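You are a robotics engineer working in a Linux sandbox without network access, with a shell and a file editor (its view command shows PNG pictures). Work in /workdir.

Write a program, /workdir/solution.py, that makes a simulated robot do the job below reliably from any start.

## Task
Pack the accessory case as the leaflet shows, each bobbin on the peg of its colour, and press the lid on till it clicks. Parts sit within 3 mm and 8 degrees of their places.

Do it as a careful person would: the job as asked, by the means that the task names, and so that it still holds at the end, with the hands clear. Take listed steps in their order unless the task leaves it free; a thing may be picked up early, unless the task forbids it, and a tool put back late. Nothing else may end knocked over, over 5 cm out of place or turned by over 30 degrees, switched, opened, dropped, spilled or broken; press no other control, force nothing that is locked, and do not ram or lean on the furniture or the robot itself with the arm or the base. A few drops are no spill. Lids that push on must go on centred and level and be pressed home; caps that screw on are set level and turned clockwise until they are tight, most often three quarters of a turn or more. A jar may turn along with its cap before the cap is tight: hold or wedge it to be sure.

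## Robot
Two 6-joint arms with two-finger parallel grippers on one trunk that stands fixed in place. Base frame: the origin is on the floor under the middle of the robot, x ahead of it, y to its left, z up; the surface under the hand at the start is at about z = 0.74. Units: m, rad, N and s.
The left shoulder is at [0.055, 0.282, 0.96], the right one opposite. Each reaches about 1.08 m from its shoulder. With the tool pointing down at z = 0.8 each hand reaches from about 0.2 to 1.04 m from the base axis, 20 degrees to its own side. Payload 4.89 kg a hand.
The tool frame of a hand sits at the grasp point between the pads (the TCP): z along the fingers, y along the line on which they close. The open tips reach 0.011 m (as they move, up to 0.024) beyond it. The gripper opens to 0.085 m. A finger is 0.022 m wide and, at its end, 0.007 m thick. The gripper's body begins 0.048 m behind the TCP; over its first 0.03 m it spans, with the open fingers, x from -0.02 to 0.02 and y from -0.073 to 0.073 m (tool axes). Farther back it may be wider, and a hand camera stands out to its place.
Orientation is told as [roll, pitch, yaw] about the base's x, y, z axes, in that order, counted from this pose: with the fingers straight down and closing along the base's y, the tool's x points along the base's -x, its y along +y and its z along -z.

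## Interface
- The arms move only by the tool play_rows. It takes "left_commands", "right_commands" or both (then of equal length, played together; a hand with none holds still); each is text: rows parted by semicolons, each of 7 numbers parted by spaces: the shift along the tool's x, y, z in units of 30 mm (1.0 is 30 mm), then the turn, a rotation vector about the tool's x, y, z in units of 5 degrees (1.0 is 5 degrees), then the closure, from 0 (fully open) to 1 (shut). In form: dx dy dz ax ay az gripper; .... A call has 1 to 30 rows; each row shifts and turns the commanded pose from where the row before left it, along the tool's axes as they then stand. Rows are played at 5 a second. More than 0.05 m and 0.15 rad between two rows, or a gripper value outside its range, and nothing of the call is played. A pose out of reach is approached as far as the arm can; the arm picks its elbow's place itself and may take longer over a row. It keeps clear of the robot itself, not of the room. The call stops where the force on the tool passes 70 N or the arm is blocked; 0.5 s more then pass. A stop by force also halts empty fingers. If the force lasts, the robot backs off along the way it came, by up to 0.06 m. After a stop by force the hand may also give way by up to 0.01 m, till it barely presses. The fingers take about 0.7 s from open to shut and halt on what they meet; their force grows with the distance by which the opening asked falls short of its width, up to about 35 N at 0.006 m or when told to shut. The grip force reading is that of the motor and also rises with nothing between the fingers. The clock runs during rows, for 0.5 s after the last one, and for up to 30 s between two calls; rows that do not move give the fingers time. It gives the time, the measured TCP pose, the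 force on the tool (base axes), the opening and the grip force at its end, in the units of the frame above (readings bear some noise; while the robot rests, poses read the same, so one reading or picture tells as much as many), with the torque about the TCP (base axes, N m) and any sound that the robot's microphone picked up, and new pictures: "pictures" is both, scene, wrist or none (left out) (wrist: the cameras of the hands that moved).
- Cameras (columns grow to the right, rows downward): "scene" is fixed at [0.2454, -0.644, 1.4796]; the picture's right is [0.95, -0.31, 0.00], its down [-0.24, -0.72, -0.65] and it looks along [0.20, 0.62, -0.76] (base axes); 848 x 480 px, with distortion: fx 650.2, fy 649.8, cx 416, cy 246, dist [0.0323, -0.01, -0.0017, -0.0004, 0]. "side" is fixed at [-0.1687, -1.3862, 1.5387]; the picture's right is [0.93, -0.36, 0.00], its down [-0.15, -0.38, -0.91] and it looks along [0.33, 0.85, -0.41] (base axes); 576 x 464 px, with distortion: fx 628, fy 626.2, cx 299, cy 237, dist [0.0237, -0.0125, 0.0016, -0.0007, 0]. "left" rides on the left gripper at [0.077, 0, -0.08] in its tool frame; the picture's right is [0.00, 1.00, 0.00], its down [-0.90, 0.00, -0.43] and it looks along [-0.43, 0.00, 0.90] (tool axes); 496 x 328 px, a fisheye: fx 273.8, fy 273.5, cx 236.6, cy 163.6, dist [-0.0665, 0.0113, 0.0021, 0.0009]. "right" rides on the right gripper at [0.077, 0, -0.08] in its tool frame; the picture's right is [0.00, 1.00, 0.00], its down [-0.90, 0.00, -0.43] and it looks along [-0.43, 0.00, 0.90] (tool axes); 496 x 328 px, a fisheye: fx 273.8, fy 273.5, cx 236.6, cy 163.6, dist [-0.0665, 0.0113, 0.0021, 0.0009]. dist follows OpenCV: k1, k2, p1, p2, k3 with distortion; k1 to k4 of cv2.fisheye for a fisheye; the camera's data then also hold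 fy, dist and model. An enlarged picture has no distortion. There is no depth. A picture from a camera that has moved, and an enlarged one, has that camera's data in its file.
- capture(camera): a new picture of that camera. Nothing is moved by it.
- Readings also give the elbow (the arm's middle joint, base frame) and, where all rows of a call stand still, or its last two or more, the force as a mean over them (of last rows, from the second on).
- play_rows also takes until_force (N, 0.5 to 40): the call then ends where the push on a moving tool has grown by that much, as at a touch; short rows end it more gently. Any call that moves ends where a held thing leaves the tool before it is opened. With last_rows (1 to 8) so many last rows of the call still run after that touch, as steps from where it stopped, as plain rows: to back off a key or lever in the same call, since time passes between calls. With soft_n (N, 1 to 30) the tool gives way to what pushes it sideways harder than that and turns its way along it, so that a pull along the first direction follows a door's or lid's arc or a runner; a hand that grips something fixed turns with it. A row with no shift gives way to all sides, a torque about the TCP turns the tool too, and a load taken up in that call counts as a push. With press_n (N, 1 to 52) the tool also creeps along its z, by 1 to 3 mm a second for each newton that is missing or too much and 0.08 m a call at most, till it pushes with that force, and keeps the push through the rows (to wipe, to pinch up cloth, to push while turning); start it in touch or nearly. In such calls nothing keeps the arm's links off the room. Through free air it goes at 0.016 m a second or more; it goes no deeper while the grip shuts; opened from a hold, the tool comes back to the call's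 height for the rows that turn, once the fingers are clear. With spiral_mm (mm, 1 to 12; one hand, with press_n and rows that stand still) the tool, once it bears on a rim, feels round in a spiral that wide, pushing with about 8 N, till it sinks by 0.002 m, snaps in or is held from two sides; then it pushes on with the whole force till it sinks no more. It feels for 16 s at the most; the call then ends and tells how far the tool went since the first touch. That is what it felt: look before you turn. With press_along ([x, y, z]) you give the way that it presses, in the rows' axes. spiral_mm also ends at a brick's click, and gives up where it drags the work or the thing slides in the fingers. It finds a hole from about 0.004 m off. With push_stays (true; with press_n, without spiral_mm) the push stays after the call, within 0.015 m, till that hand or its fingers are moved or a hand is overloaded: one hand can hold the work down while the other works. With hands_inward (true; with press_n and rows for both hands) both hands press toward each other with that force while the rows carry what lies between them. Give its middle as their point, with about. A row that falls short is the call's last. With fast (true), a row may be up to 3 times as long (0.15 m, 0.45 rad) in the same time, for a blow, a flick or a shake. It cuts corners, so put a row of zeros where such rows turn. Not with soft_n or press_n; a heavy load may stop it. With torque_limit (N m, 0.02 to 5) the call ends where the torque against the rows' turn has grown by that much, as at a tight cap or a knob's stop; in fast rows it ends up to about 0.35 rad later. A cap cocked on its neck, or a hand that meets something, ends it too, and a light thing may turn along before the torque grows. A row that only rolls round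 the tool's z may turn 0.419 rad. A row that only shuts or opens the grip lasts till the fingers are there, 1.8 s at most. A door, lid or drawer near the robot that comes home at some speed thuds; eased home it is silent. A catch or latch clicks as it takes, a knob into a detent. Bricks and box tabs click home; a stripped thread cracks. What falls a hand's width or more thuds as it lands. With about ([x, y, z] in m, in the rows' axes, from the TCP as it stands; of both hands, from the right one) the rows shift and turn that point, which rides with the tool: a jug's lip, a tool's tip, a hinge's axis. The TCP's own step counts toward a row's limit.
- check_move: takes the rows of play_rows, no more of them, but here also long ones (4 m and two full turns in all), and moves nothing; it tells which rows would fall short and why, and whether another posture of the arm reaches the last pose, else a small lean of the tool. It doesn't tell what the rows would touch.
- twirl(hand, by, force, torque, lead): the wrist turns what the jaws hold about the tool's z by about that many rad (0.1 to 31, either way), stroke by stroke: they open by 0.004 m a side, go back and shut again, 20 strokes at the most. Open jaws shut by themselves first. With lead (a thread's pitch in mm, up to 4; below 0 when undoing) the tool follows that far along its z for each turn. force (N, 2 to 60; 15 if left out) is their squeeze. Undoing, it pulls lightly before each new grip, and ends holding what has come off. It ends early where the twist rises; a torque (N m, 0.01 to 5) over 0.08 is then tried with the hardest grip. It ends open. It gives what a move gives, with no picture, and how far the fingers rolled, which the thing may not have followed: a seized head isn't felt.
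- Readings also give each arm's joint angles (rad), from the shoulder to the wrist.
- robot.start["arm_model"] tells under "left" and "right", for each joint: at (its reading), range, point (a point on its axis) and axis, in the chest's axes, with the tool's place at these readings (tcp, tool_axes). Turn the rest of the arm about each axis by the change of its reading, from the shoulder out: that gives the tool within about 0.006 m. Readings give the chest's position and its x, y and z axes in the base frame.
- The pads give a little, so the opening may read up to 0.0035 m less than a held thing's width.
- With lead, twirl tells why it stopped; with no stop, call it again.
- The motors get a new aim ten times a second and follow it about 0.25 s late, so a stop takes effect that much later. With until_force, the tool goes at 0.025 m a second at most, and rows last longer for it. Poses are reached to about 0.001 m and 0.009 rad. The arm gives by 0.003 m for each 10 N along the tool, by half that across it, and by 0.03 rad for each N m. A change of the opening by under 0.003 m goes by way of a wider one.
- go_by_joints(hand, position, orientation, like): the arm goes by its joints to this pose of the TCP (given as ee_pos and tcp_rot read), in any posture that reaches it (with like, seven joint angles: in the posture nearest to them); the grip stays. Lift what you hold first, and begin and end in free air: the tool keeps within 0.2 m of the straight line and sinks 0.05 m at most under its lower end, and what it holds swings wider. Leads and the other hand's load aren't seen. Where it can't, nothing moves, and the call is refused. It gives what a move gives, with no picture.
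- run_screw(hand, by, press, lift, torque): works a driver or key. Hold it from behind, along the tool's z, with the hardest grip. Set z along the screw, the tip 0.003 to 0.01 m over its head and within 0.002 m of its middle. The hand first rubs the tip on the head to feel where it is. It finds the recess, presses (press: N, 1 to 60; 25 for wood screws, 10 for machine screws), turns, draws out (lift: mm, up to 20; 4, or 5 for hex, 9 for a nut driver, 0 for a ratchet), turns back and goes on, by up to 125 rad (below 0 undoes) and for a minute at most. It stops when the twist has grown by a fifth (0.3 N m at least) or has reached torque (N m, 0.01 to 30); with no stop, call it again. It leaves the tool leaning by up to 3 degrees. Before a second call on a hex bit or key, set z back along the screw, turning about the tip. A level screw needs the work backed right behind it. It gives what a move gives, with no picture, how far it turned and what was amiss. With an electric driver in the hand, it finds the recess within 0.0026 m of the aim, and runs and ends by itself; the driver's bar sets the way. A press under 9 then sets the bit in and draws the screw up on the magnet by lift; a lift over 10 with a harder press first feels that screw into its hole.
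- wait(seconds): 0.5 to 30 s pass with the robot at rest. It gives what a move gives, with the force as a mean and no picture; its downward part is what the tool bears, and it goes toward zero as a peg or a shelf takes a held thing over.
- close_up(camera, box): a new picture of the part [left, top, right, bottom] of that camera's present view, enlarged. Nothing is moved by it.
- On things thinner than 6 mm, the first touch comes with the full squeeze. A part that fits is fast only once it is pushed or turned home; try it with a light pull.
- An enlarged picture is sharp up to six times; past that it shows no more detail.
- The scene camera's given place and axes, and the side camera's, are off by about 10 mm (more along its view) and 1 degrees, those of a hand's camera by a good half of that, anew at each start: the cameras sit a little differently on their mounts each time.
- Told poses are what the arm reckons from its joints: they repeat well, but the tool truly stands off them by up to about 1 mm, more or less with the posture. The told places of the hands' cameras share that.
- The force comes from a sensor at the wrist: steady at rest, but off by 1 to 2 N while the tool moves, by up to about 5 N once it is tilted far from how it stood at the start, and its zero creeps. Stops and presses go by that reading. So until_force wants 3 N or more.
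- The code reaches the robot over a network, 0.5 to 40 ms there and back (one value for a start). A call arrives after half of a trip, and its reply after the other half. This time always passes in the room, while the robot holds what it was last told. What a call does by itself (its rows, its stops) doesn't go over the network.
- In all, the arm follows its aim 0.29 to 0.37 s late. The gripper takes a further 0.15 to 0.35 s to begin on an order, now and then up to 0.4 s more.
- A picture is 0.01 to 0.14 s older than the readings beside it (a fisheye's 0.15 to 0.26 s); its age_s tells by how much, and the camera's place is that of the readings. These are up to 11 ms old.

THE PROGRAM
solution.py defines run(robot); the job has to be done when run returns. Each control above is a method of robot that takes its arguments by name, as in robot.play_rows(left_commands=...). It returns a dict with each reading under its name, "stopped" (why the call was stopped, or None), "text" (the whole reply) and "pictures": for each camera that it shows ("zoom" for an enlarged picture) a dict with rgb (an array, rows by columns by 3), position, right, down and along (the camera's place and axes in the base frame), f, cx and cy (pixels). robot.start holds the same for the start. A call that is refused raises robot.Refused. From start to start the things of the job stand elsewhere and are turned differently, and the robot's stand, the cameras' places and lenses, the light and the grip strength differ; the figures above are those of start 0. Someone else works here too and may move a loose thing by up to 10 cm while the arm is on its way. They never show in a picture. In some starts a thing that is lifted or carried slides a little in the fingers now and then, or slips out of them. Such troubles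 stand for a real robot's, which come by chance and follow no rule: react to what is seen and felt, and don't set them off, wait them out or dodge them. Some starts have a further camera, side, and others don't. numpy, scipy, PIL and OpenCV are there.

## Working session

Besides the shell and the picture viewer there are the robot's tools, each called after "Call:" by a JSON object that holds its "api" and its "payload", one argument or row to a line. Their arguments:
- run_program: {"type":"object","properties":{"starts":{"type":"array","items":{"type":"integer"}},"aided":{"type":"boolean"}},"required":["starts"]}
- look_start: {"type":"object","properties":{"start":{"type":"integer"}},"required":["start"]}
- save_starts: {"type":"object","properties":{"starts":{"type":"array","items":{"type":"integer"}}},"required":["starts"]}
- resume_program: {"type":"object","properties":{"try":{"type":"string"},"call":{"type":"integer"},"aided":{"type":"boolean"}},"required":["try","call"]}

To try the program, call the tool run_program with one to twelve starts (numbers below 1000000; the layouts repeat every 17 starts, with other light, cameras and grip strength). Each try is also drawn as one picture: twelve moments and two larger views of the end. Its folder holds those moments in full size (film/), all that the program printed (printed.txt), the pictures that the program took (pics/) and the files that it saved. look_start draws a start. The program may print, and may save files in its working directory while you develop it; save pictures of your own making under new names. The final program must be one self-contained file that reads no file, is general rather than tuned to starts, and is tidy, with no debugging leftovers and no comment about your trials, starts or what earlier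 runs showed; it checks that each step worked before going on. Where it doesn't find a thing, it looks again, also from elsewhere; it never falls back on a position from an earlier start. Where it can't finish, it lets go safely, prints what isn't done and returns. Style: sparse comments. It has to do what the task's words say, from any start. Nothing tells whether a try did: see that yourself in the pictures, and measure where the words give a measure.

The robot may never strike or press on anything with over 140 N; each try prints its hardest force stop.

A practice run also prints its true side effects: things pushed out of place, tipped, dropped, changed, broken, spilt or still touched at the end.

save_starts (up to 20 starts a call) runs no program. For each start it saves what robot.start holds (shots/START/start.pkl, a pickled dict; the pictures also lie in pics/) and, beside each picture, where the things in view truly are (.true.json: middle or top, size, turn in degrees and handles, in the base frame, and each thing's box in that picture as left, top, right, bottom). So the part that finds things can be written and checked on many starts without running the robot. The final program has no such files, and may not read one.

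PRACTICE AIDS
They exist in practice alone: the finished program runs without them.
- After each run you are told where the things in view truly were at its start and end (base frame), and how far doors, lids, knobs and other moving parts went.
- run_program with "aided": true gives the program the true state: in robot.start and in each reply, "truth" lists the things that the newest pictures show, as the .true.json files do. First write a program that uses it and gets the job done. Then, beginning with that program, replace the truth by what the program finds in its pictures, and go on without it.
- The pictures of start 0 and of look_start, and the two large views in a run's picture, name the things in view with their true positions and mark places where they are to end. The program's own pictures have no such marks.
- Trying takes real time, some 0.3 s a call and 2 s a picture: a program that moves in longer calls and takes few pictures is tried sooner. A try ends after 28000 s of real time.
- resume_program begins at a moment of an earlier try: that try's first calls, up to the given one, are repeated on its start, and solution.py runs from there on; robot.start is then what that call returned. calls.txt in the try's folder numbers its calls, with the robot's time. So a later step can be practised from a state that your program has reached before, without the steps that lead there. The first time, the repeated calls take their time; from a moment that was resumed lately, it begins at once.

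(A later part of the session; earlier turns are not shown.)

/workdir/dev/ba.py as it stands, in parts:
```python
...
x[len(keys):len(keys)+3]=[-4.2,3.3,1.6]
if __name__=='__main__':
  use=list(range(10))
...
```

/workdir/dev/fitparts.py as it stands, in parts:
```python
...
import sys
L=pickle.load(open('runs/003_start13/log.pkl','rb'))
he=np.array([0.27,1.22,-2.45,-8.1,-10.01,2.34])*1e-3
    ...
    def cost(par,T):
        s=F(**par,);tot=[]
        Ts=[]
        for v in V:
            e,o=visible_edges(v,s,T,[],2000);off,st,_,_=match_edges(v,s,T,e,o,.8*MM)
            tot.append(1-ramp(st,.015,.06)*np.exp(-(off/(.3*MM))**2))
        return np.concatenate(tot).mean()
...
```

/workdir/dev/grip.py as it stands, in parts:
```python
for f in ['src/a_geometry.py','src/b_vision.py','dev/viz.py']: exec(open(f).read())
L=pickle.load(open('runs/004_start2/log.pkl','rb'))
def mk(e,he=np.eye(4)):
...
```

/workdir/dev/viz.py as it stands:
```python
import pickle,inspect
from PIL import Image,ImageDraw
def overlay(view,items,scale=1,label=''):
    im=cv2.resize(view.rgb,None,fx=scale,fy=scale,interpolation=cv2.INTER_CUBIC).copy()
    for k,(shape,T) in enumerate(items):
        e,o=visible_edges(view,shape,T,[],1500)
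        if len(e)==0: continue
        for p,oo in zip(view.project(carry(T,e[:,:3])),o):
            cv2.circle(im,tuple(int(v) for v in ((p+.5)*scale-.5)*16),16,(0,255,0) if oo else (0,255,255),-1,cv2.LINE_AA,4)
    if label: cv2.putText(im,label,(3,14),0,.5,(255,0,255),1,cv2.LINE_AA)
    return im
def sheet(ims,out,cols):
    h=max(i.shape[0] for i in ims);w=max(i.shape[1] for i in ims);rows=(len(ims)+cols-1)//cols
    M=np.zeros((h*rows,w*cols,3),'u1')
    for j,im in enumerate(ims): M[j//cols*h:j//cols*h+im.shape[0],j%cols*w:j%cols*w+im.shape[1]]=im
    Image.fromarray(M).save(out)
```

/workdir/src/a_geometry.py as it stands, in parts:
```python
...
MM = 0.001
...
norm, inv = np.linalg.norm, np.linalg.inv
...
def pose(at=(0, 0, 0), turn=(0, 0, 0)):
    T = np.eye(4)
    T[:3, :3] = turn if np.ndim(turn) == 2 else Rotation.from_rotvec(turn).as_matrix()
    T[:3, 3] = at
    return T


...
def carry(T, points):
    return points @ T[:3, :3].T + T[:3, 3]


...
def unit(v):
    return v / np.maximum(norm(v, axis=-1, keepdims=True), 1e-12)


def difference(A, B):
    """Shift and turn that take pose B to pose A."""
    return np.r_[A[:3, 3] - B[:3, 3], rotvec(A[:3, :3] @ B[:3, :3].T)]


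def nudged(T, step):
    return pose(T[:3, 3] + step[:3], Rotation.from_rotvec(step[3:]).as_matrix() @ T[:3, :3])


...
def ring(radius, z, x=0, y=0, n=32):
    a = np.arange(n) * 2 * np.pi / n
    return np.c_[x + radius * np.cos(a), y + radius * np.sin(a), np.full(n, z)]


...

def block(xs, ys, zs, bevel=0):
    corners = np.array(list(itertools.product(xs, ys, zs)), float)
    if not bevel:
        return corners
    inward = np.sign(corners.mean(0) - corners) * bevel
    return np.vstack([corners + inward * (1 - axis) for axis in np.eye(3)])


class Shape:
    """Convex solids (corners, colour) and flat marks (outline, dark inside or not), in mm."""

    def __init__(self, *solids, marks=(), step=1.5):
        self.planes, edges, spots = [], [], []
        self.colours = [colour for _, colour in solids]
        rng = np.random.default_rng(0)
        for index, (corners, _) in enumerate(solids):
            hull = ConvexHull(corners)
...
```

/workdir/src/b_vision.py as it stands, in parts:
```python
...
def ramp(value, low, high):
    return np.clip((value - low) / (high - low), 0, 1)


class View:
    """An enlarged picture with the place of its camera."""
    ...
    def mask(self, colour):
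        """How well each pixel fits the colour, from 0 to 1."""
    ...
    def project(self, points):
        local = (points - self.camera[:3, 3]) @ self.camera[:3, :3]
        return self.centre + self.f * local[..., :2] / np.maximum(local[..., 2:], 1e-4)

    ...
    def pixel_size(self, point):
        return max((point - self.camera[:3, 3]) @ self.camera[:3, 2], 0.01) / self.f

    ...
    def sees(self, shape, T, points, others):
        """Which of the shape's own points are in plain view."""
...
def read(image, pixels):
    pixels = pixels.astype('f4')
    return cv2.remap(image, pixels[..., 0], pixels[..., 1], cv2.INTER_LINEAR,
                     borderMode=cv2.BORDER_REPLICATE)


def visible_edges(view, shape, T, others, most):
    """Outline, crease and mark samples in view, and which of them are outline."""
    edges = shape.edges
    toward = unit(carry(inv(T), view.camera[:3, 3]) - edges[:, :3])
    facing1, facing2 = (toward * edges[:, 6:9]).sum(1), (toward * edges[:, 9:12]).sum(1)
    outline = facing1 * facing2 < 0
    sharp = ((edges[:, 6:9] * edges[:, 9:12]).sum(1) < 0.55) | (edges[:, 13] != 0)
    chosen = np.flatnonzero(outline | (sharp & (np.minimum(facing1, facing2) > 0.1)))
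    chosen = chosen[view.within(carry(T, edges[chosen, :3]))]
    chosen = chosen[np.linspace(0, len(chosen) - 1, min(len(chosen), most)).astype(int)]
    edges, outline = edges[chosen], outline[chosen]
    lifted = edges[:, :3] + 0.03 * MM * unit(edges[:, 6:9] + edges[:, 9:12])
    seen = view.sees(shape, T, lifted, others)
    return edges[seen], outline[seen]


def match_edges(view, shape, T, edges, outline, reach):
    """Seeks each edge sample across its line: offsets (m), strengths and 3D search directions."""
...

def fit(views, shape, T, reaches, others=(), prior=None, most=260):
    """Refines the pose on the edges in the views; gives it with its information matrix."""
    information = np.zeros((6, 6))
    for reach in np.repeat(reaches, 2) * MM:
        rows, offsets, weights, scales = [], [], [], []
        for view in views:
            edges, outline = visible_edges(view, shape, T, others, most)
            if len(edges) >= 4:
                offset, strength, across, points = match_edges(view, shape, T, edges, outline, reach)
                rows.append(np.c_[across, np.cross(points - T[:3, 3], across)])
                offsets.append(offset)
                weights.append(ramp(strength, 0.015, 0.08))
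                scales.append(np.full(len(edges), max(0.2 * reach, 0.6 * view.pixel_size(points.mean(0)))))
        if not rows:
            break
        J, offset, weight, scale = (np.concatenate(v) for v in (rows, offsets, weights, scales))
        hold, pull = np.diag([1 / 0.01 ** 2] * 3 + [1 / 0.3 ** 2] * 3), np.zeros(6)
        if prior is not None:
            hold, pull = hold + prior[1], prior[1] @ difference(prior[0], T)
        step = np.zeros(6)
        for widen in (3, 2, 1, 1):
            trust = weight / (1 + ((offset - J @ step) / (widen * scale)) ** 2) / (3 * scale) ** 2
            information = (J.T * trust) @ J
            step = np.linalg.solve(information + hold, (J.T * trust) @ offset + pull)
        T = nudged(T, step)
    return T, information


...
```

View /workdir/view/a.png

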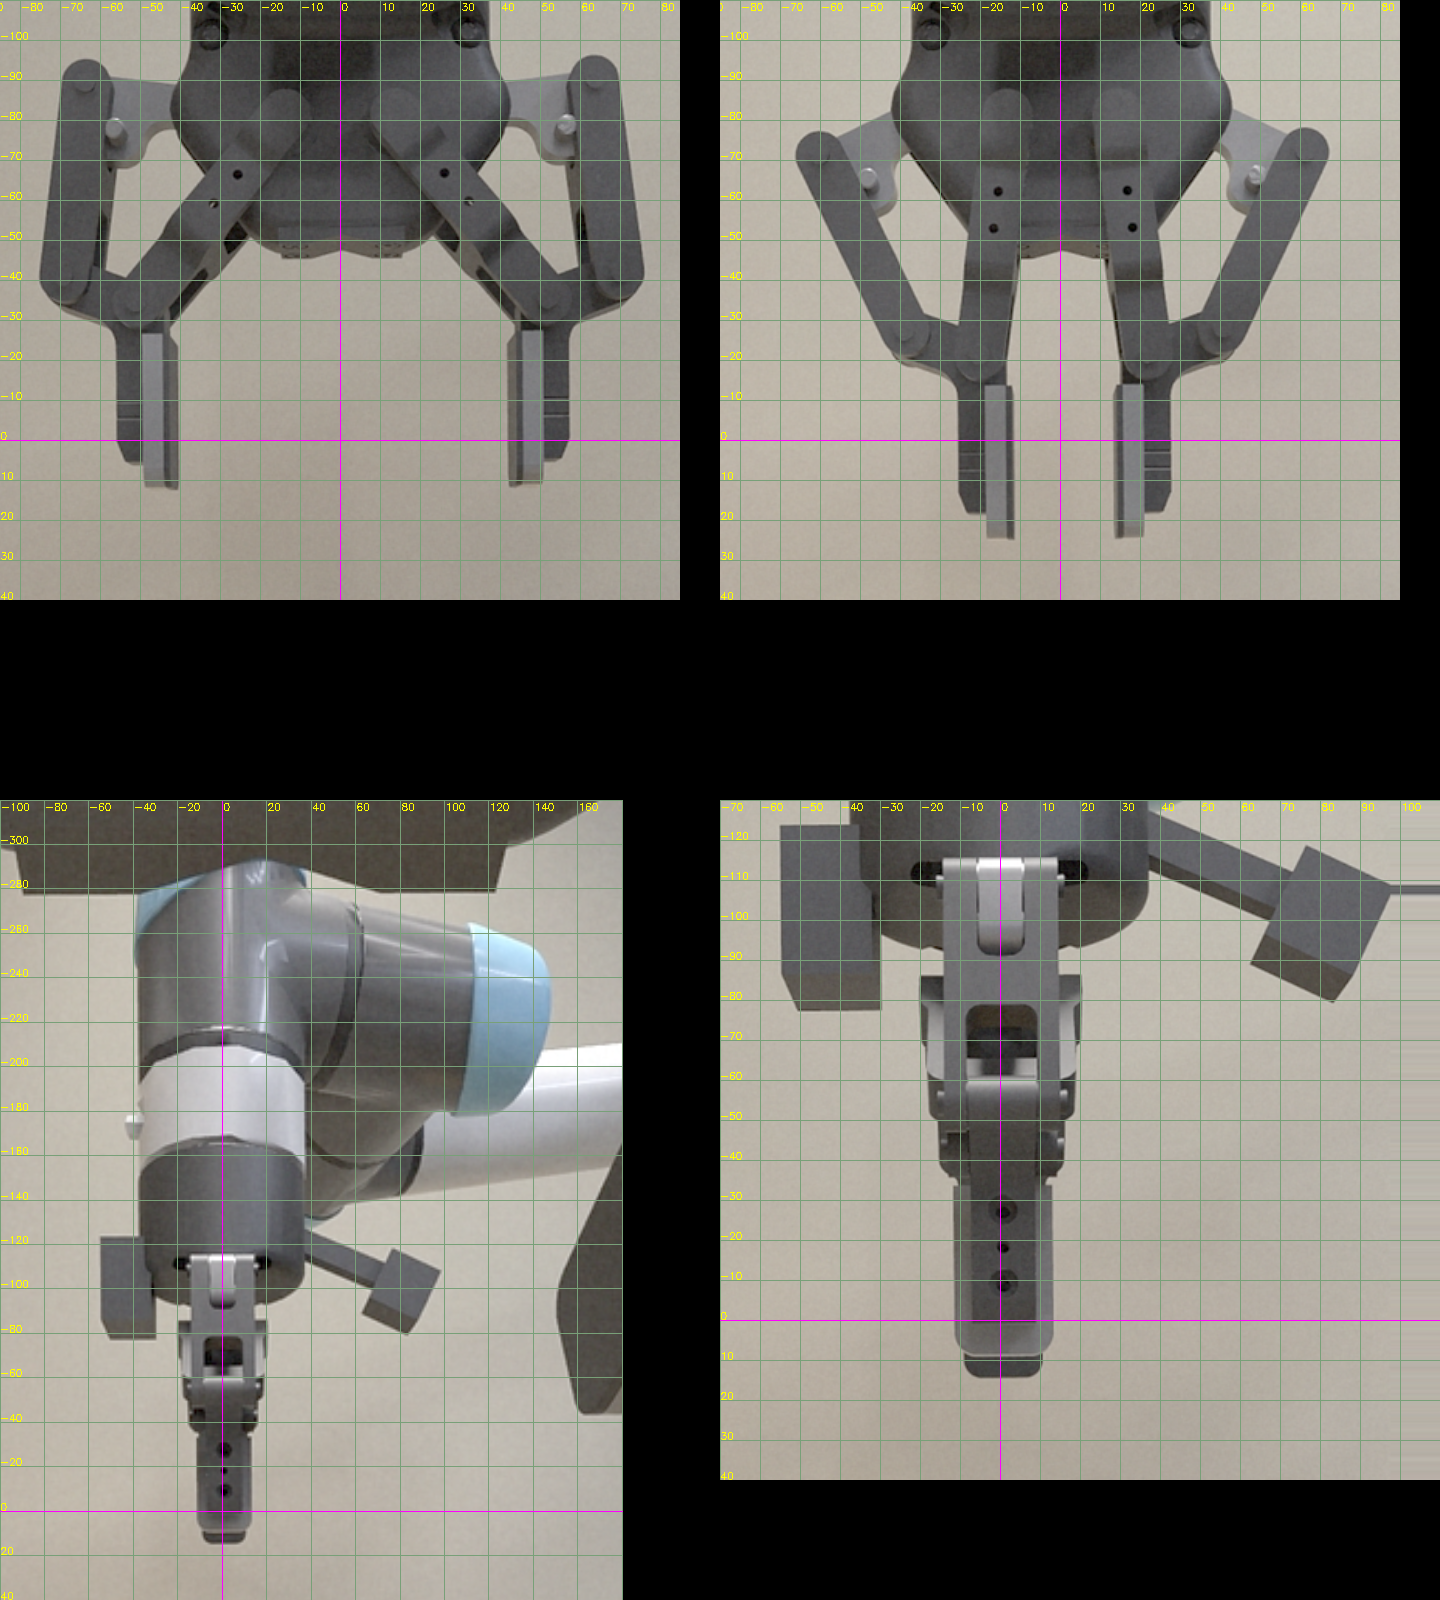

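```bash
cd /workdir; python3 - <<'EOF'
s=open('src/b_vision.py').read()
i=s.index('def fit(')
s=s[:i]+'''class Fit:
    """A shape's pose, refined on the edges in the views. Each view may be off by a little."""

    def __init__(self, views, shape, T, reaches, others=(), prior=None, most=200):
        self.views, self.shape, self.others, self.T = views, shape, others, T
        self.shifts = np.zeros((len(views), 3))
        self.information = np.zeros((6, 6))
        for reach in reaches:
            self.improve(reach * MM, prior, most)

    def as_seen(self):
        return [(view, pose(shift) @ self.T) for view, shift in zip(self.views, self.shifts)]

    def improve(self, reach, prior, most):
        size, found = 6 + self.shifts.size, []
        for i, (view, T) in enumerate(self.as_seen()):
            edges, outline = visible_edges(view, self.shape, T, self.others, most)
            if len(edges) >= 4:
                offset, strength, across, points = match_edges(view, self.shape, T, edges, outline, reach)
                J = np.zeros((len(edges), size))
                J[:, :6] = np.c_[across, np.cross(points - T[:3, 3], across)]
                J[:, 6 + 3 * i:9 + 3 * i] = across
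                scale = max(0.15 * reach, 0.6 * view.pixel_size(points.mean(0)))
                found.append((J, offset, ramp(strength, 0.015, 0.08), np.full(len(edges), scale)))
        if not found:
            return
        J, offset, weight, scale = map(np.concatenate, zip(*found))
        play = 0.5 * MM if len(self.views) > 1 else 0.001 * MM
        hold = np.diag([0.01 ** -2] * 3 + [0.3 ** -2] * 3 + [play ** -2] * self.shifts.size)
        pull = np.r_[np.zeros(6), -self.shifts.ravel() / play ** 2]
        if prior is not None:
            hold[:6, :6] += prior[1]
            pull[:6] = prior[1] @ difference(prior[0], self.T)
        step = np.zeros(size)
        for widen in (4, 2, 1, 1):
            trust = weight / (1 + ((offset - J @ step) / (widen * scale)) ** 2) / (3 * scale) ** 2
            information = (J.T * trust) @ J
            step = np.linalg.solve(information + hold, (J.T * trust) @ offset + pull)
        self.T, self.information = nudged(self.T, step[:6]), information[:6, :6]
        self.shifts += step[6:].reshape(-1, 3)

    @cached_property
    def score(self):
        """From 0 to 1: how well the views bear out the shape's edges and colours."""
        shape, hits, shades = self.shape, [], {}
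        for view, T in self.as_seen():
            edges, outline = visible_edges(view, shape, T, self.others, 300)
            if len(edges) < 12:
                continue
            near = max(0.3 * MM, 0.9 * view.pixel_size(carry(T, shape.middle)))
            offset, strength, _, _ = match_edges(view, shape, T, edges, outline, 2 * near)
            hits.append(ramp(strength, 0.015, 0.05) * ramp(np.abs(offset), 1.6 * near, 0.6 * near))
            toward = unit(carry(inv(T), view.camera[:3, 3]) - shape.spots[:, :3])
            spots = shape.spots[(toward * shape.spots[:, 3:6]).sum(1) > 0.3]
            spots = spots[::max(1, len(spots) // 200)]
            spots = spots[view.sees(shape, T, spots[:, :3] + 0.03 * MM * spots[:, 3:6], self.others)]
            for index, colour in enumerate(shape.colours):
                pixels = view.project(carry(T, spots[spots[:, 6] == index, :3]))
                if colour and len(pixels):
                    shades.setdefault(colour, []).extend(read(view.mask(colour), pixels[None])[0])
        means = [np.mean(values) for values in shades.values() if len(values) > 5]
        return float(np.concatenate(hits).mean() * np.sqrt(min(means, default=1))) if hits else 0.0


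'''
s=s.replace(".sum(1) < 0.55)",".sum(1) < 0.8)")
open('src/b_vision.py','w').write(s)
s=open('src/a_geometry.py').read()
a=s.index('def block(');b=s.index('class Shape')
s=s[:a]+'''def block(xs, ys, zs, rounding=0):
    corners = np.array(list(itertools.product(xs, ys, zs)), float)
    if not rounding:
        return corners
    outward = np.sign(corners - corners.mean(0)) * rounding
    ways = [*itertools.permutations((0.97, 0.26, 0.26)), *itertools.permutations((0.7, 0.7, 0.26))]
    return np.vstack([corners + outward * (np.array(way) - 0.97) for way in sorted(set(ways))])


def pocket(x, *widths, z=-1.2):
    """Outline along y, from (y, half width) in rising y; counter-clockwise like a ring."""
    return np.array([(x + w, y, z) for y, w in widths] + [(x - w, y, z) for y, w in widths[::-1]])


'''+s[b:]
open('src/a_geometry.py','w').write(s)
EOF
cat > dev/common.py <<'EOF'
import sys,glob,json,time
for f in ['src/a_geometry.py','src/b_vision.py','dev/viz.py']: exec(open('/workdir/'+f).read())
np.set_printoptions(suppress=True,precision=3,linewidth=170)
NOM=pose([.077,0,-.08],np.array([[0,1,0],[-0.9026,0,-0.4305],[-0.4305,0,0.9026]]).T)
def told(p): return pose(p['position'],Rotation.from_matrix(np.stack([p['right'],p['down'],p['along']],1)).as_matrix())
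def mk(e,he=np.eye(4),bal=(.97,1,1.03)): return View(e['pic'],told(e['pic'])@he,np.array(bal))
def search(cost,par,steps,refit=None):
    c=cost(par)
    for d in steps:
        for k in par:
            for sg in(1,-1):
                while True:
                    q=dict(par);q[k]=round(par[k]+sg*d,2)
                    try: c2=cost(q)
                    except Exception: break
                    if c2<c-3e-4: par,c=q,c2
                    else: break
        if refit: refit(par);c=cost(par)
    return par,c
def ecost(pairs,s,tol=.3):
    tot=[]
    for v,T in pairs:
        e,o=visible_edges(v,s,T,[],900)
        if len(e)<4: continue
        off,st,_,_=match_edges(v,s,T,e,o,2.5*tol*MM)
        tot.append(1-ramp(st,.015,.06)*np.exp(-(off/(tol*MM))**2))
    return np.concatenate(tot).mean()
def defaults(F): return {k:v.default for k,v in inspect.signature(F).parameters.items() if k!='c'}
EOF
cat > dev/casefit.py <<'EOF'
exec(open('dev/common.py').read())
def marks():
    M=[]
    for y in(83,47,11): M+=[(ring(13.95,0,-6,y),True),(ring(9,0,-6,y),False)]
    M+=[(ring(22.7,-1.2,44,71,24),True),(pocket(44,(-95.7,3),(-72.2,10.6),(-22.4,10.6)),True),(pocket(-6,(-88.7,8.6),(-29.4,8.6)),True),
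        (pocket(-48,(-10.7,10.6),(56.6,10.6)),True),(pocket(-48,(-101.7,4.7),(-75,6.7),(-24.4,6.7)),True)]
    return M
CASE=Shape(marks=marks(),step=2.5)
if __name__=='__main__':
    L=[e for e in pickle.load(open('runs/003_start13/log.pkl','rb')) if e['tag'].startswith('case')]
    he=np.array([0.27,1.22,-2.45,-8.1,-10.01,2.34])*1e-3;he=pose(he[:3],he[3:])
    T0=pose([.5702,.0075,.7687]);P=[]
    for e in L:
        v=mk(e,he);f=Fit([v],CASE,T0,[2,1,1,.5,.5,.3],most=500,prior=(T0,np.diag([1e6]*3+[1e5]*3)));P.append((v,f.T));print(difference(f.T,T0)*1e3,round(f.score,2))
    def rect(v,T,o,a,b,W,H,res,name):
        U,V_=np.meshgrid(np.arange(W)*res,np.arange(H)*res)
        im=read(v.rgb,v.project(carry(T,(o+U[...,None]*a+V_[...,None]*b)*MM))).copy()
        ia,ib=np.abs(a).argmax(),np.abs(b).argmax()
        for u in range(-120,120):
            x=int(round((u-o[ia])*a[ia]/res));cv2.line(im,(x,0),(x,12 if u%5==0 else 5),(255,0,255));
            if u%5==0:cv2.putText(im,str(u),(x,24),0,.35,(255,0,255))
            y=int(round((u-o[ib])*b[ib]/res));cv2.line(im,(0,y),(12 if u%5==0 else 5,y),(255,0,255));
            if u%5==0:cv2.putText(im,str(u),(14,y+3),0,.35,(255,0,255))
        cv2.putText(im,name,(60,H-8),0,.5,(255,0,0))
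        return im
    ims=[rect(*P[18],np.array([-48,95,22.]),-Y,-Z,500,500,.06,'post x=-48'),rect(*P[18],np.array([-6,62,20.]),-Y,-Z,500,500,.06,'peg x=-6'),
         rect(*P[17],np.array([44,30,20.]),-Y,-Z,500,500,.06,'stopper peg x=44'),rect(*P[17],np.array([-37.4,15,10.]),-Y,-Z,500,500,.06,'slide far wall'),
         rect(*P[17],np.array([-70.5,15,5.]),-Y,-Z,500,500,.06,'x=-70.5'),rect(*P[17],np.array([-75,15,5.]),-Y,-Z,500,500,.06,'x=-75'),
         rect(*P[14],np.array([-55,115,0.]),-Y,-X,500,500,.06,'z=0'),rect(*P[11],np.array([80,-85,0.]),-Y,-X,500,500,.06,'z=0'),rect(*P[10],np.array([-55,-85,0.]),-Y,-X,500,500,.06,'z=0')]
    sheet(ims,'view/a.png',3)
    L=[e for e in pickle.load(open('runs/004_start2/log.pkl','rb')) if e['tag'] in('settle','step')]
    T=pose([.62,.055,.769])
    for e in L:
        v=mk(e);f=Fit([v],CASE,T,[8,8,6,4,2,1,1,.5,.5,.3],most=500);print(difference(f.T,pose([.62,.055,.769]))*1e3,round(f.score,2));T=f.T
EOF
python3 dev/casefit.py
```

```text
[ 0.004  0.055  0.095  0.688  0.168 -1.189] 1.0
[-0.066 -0.035  0.057 -0.048  0.52  -1.351] 1.0
[-0.321  0.271  0.096  0.851  0.27  -0.892] 0.99
[-0.115  0.176 -0.073  0.541  0.247 -1.626] 0.99
[-0.582 -0.014 -0.442  1.267  0.231 -1.362] 0.99
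[-0.086  0.015  0.235  0.777  0.097 -1.289] 1.0
[-0.3    0.007  0.361  0.775 -0.063 -1.014] 0.98
[-0.053  0.118  0.132  0.429 -0.41  -0.466] 0.99
[-0.104 -0.137 -0.214  1.763  0.231 -1.093] 0.97
[ 0.135 -0.25   0.176  0.235  0.34  -1.407] 0.98
[ 0.101  0.009 -0.51   0.518 -0.2   -0.697] 0.97
[ 0.087  0.132 -0.19   0.156 -0.047 -0.674] 1.0
[ 0.134  0.12  -0.047  1.003 -0.186 -1.59 ] 1.0
[ 0.037  0.13  -0.093  0.874  0.651 -0.853] 1.0
[-0.152  0.018  0.079  0.888 -0.032 -1.141] 1.0
[-0.145 -0.216  0.242  0.385 -0.066 -0.165] 1.0
[ 0.756 -0.074 -0.376  1.033  1.417 -0.273] 0.68
[-0.267 -0.016  0.443  2.394  1.365 -1.101] 0.82
[-0.18  -0.158  0.001  2.428  0.834 -0.24 ] 0.91
[ 6.015 -5.004 -1.317 -9.564 -7.889  0.783] 0.99
[ 5.02  -2.343 -0.778 -5.543 -4.746  1.189] 1.0
[ 5.014 -2.341 -0.857 -5.669 -4.885  1.116] 1.0
[ 5.023 -2.346 -0.863 -5.538 -4.841  1.177] 1.0
[ 5.636 -1.965 -0.544 -5.302 -6.185  0.65 ] 1.0
[ 5.134 -2.487 -0.73  -5.652 -4.323  1.007] 1.0
[ 5.145 -2.474 -0.715 -5.547 -4.427  0.985] 1.0
[ 5.15  -2.479 -0.718 -5.617 -4.449  1.003] 1.0
[ 5.143 -2.48  -0.716 -5.509 -4.51   0.987] 1.0
[ 5.037 -2.676 -0.747 -5.382 -4.008  1.094] 1.0
[ 5.051 -2.674 -0.758 -5.387 -4.049  1.09 ] 1.0
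[ 5.165 -2.485 -0.75  -5.76  -4.53   1.132] 1.0
```

View /workdir/view/a.png

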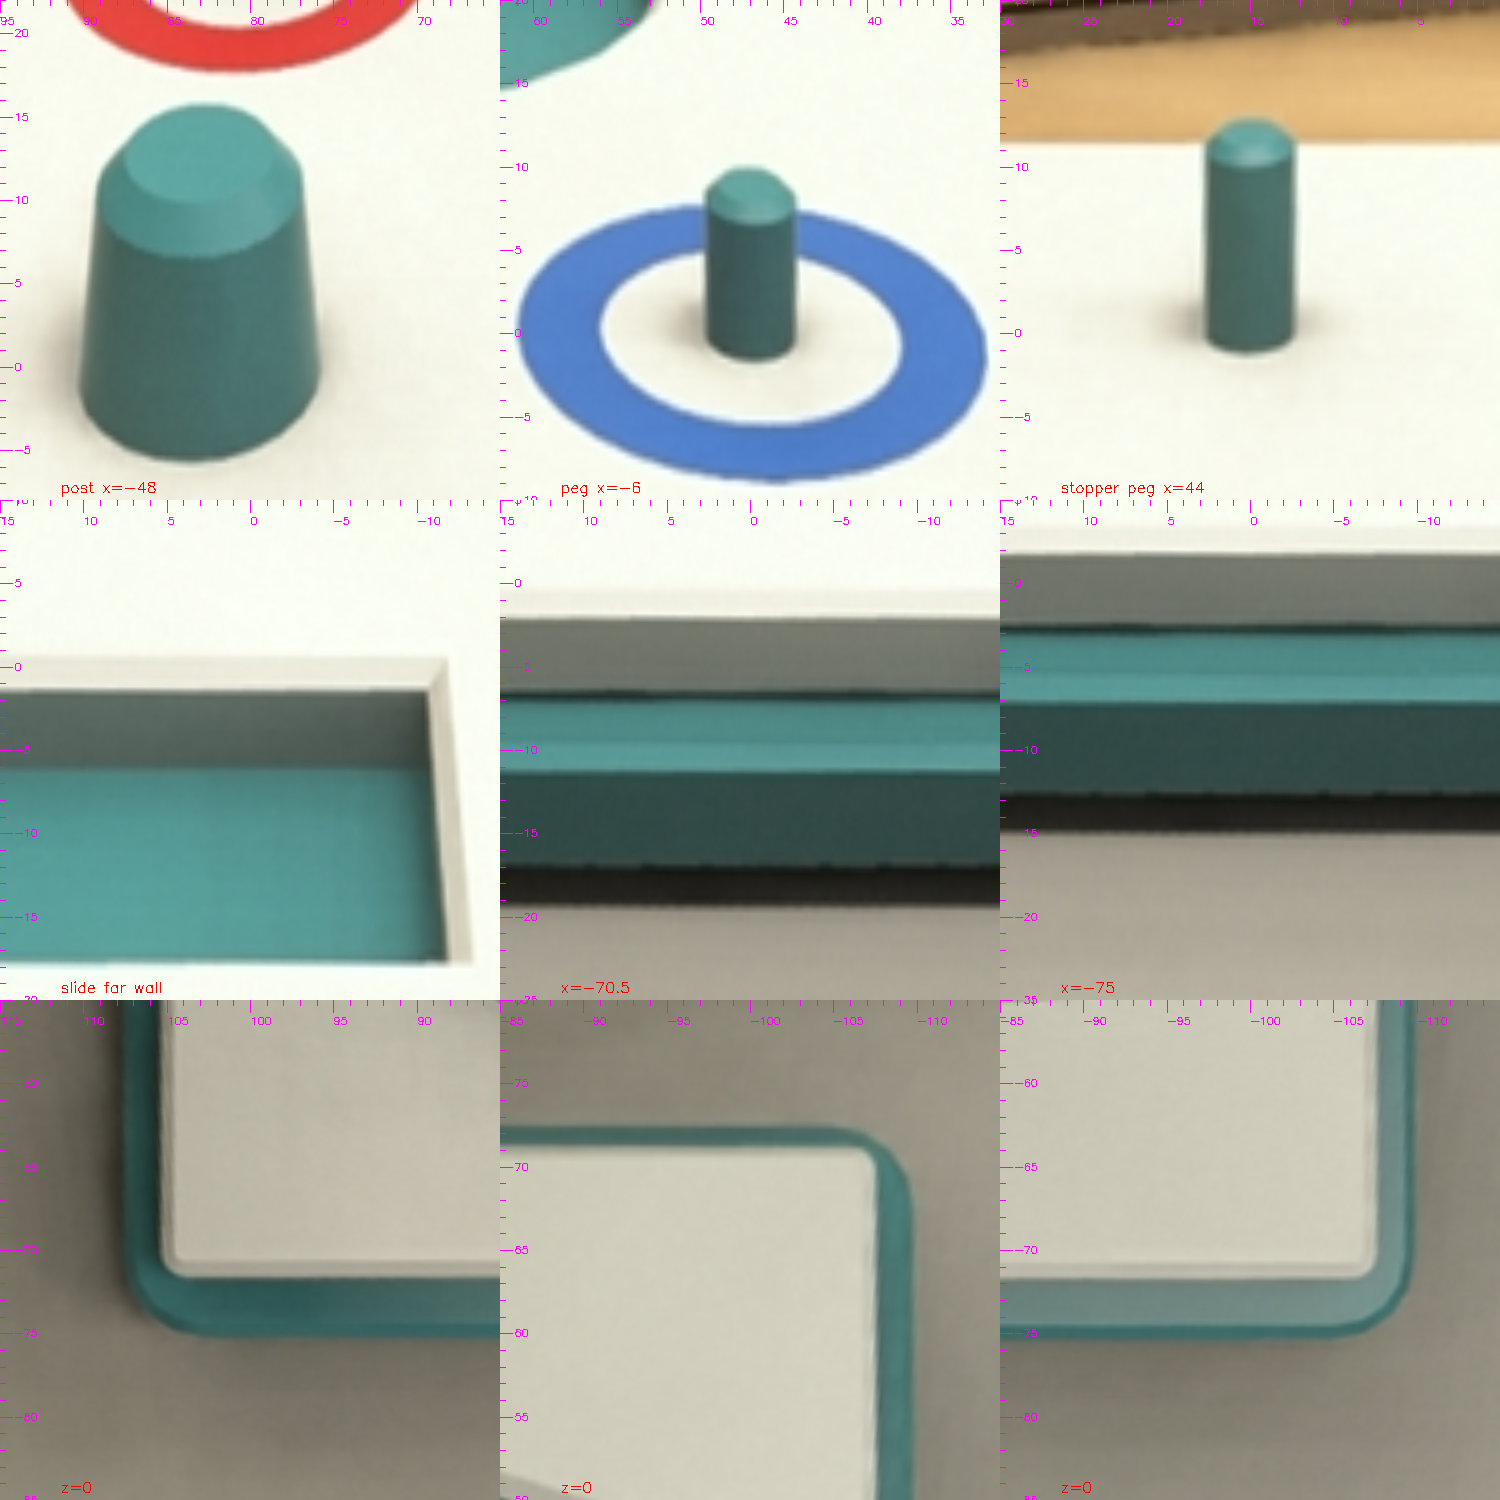

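```bash
cd /workdir && ls -la . src dev runs view | head -120 && cat src/a_geometry.py
```

```text
.:
total 92
drwxr-xr-x  9 agent agent  4096 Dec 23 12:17 .
drwxr-xr-x 22 root  root   4096 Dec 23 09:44 ..
-rw-r--r--  1 agent agent 37180 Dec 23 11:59 all_truth.txt
drwxr-xr-x  2 agent agent  4096 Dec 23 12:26 dev
-rw-r--r--  1 agent agent   591 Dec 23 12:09 lm.py
-rw-r--r--  1 agent agent   538 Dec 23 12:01 mont.py
drwxr-xr-x  2 agent agent  4096 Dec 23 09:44 pics
drwxr-xr-x  5 agent agent  4096 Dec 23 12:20 runs
drwxr-xr-x 19 agent agent  4096 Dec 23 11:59 shots
-rw-r--r--  1 agent agent  5553 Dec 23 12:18 solution.py
drwxr-xr-x  2 agent agent  4096 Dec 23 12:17 src
drwxr-xr-x  3 agent agent  4096 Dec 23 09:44 start0
drwxr-xr-x  2 agent agent  4096 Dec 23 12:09 view

dev:
total 56
drwxr-xr-x 2 agent agent 4096 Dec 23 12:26 .
drwxr-xr-x 9 agent agent 4096 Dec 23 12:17 ..
-rw-r--r-- 1 agent agent 1399 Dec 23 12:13 ba.pkl
-rw-r--r-- 1 agent agent 4066 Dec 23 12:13 ba.py
-rw-r--r-- 1 agent agent 2475 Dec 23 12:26 casefit.py
-rw-r--r-- 1 agent agent 1297 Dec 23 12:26 common.py
-rw-r--r-- 1 agent agent 1868 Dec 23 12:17 fitparts.py
-rw-r--r-- 1 agent agent 1154 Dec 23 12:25 grip.py
-rw-r--r-- 1 agent agent 2520 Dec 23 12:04 lib0.py
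-rw-r--r-- 1 agent agent 1827 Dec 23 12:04 m1.py
-rw-r--r-- 1 agent agent 3033 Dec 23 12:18 m2.py
-rw-r--r-- 1 agent agent 1549 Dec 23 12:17 models0.py
-rw-r--r-- 1 agent agent 1048 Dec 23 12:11 rect.py
-rw-r--r-- 1 agent agent  867 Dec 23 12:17 viz.py

runs:
total 20
drwxr-xr-x 5 agent agent 4096 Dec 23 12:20 .
drwxr-xr-x 9 agent agent 4096 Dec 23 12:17 ..
drwxr-xr-x 4 agent agent 4096 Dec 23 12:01 002_start8
drwxr-xr-x 4 agent agent 4096 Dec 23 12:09 003_start13
drwxr-xr-x 4 agent agent 4096 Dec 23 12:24 004_start2

src:
total 28
drwxr-xr-x 2 agent agent  4096 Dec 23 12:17 .
drwxr-xr-x 9 agent agent  4096 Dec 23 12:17 ..
-rw-r--r-- 1 agent agent  5165 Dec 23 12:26 a_geometry.py
-rw-r--r-- 1 agent agent 10222 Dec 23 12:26 b_vision.py

view:
total 15860
drwxr-xr-x 2 agent agent    4096 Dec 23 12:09 .
drwxr-xr-x 9 agent agent    4096 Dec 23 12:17 ..
-rw-r--r-- 1 agent agent 1010124 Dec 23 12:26 a.png
-rw-r--r-- 1 agent agent 2881117 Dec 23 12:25 b.png
-rw-r--r-- 1 agent agent 2699665 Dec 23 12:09 c.png
-rw-r--r-- 1 agent agent 3616628 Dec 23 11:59 m0.png
-rw-r--r-- 1 agent agent 3208998 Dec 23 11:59 m1.png
-rw-r--r-- 1 agent agent 2803766 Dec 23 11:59 m2.png
"""Packs the sewing accessory case in the leaflet's order and presses its lid on.

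Every thing has a small model of convex solids that is fitted to enlarged pictures from the
hand cameras. Poses are 4 x 4 matrices; models are written in mm, all else is in m.
"""
import itertools
from functools import cached_property

import cv2
import numpy as np
from scipy.optimize import least_squares
from scipy.spatial import ConvexHull
from scipy.spatial.transform import Rotation

MM = 0.001
DEG = np.pi / 180
X, Y, Z = np.eye(3)
norm, inv = np.linalg.norm, np.linalg.inv


class Setback(Exception):
    """A step did not work and may be tried again."""


# ---------------------------------------------------------------- poses and shapes

def pose(at=(0, 0, 0), turn=(0, 0, 0)):
    T = np.eye(4)
    T[:3, :3] = turn if np.ndim(turn) == 2 else Rotation.from_rotvec(turn).as_matrix()
    T[:3, 3] = at
    return T


def spin(axis, angle):
    return pose(turn=np.asarray(axis) * angle)


def carry(T, points):
    return points @ T[:3, :3].T + T[:3, 3]


def rotvec(R):
    return Rotation.from_matrix(R[:3, :3]).as_rotvec()


def unit(v):
    return v / np.maximum(norm(v, axis=-1, keepdims=True), 1e-12)


def difference(A, B):
    """Shift and turn that take pose B to pose A."""
    return np.r_[A[:3, 3] - B[:3, 3], rotvec(A[:3, :3] @ B[:3, :3].T)]


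def nudged(T, step):
    return pose(T[:3, 3] + step[:3], Rotation.from_rotvec(step[3:]).as_matrix() @ T[:3, :3])


def swing(a, b):
    """The smallest turn from direction a to direction b."""
    axis = np.cross(a, b)
    return spin(unit(axis) if norm(axis) > 1e-9 else X, np.arctan2(norm(axis), a @ b))


def ring(radius, z, x=0, y=0, n=32):
    a = np.arange(n) * 2 * np.pi / n
    return np.c_[x + radius * np.cos(a), y + radius * np.sin(a), np.full(n, z)]


def lathe(*profile, x=0, y=0, n=32):
    return np.vstack([ring(r, z, x, y, n) for r, z in profile])


def block(xs, ys, zs, rounding=0):
    corners = np.array(list(itertools.product(xs, ys, zs)), float)
    if not rounding:
        return corners
    outward = np.sign(corners - corners.mean(0)) * rounding
    ways = [*itertools.permutations((0.97, 0.26, 0.26)), *itertools.permutations((0.7, 0.7, 0.26))]
    return np.vstack([corners + outward * (np.array(way) - 0.97) for way in sorted(set(ways))])


def pocket(x, *widths, z=-1.2):
    """Outline along y, from (y, half width) in rising y; counter-clockwise like a ring."""
    return np.array([(x + w, y, z) for y, w in widths] + [(x - w, y, z) for y, w in widths[::-1]])


class Shape:
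    """Convex solids (corners, colour) and flat marks (outline, dark inside or not), in mm."""

    def __init__(self, *solids, marks=(), step=1.5):
        self.planes, edges, spots = [], [], []
        self.colours = [colour for _, colour in solids]
        rng = np.random.default_rng(0)
        for index, (corners, _) in enumerate(solids):
            hull = ConvexHull(corners)
            normals = hull.equations[:, :3]
            self.planes.append(np.unique(hull.equations.round(6), axis=0) * [1, 1, 1, MM])
            for i, (face, others) in enumerate(zip(hull.simplices, hull.neighbors)):
                for k, j in enumerate(others):
                    if j > i and normals[i] @ normals[j] < 0.9999:
                        edges += self.sample(*corners[np.delete(face, k)], normals[i], normals[j],
                                             index, 0, step)
                a, b, c = corners[face]
                count = int(norm(np.cross(b - a, c - a)) / 2 / (1.6 * step) ** 2 + rng.random())
                spots += [[*p * MM, *normals[i], index]
                          for p in rng.dirichlet([1.5] * 3, count) @ corners[face]]
        for outline, dark_inside in marks:
            for a, b in zip(outline, np.roll(outline, -1, 0)):
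                edges += self.sample(a, b, Z, Z, -1, 1 if dark_inside else -1, step)
        self.edges, self.spots = np.array(edges), np.array(spots).reshape(-1, 7)
        self.corners = np.vstack([s[0] for s in solids] + [m[0] for m in marks]) * MM
        self.middle = (self.corners.min(0) + self.corners.max(0)) / 2
        self.radius = norm(self.corners - self.middle, axis=1).max()

    @staticmethod
    def sample(a, b, n1, n2, solid, sense, step):
        count = max(1, round(norm(b - a) / step))
        return [[*(a + (b - a) * (i + 0.5) / count) * MM, *unit(b - a), *n1, *n2, solid, sense]
                for i in range(count)]

    def hides(self, points, eye):
        hidden = np.zeros(len(points), bool)
        for planes in self.planes:
            here = points @ planes[:, :3].T + planes[:, 3]
            there = planes[:, :3] @ eye + planes[:, 3]
            cut = here / (here - there + 1e-15)
            enter = np.where(here > 0, np.where(there > 0, 2, cut), 0).max(1)
            leave = np.where((here <= 0) & (there > 0), cut, 1).min(1)
            hidden |= enter < leave
        return hidden

    def distance(self, points):
        """A lower bound of each point's distance from the solids, below 0 inside."""
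        return np.min([(points @ p[:, :3].T + p[:, 3]).max(1) for p in self.planes], axis=0)
```

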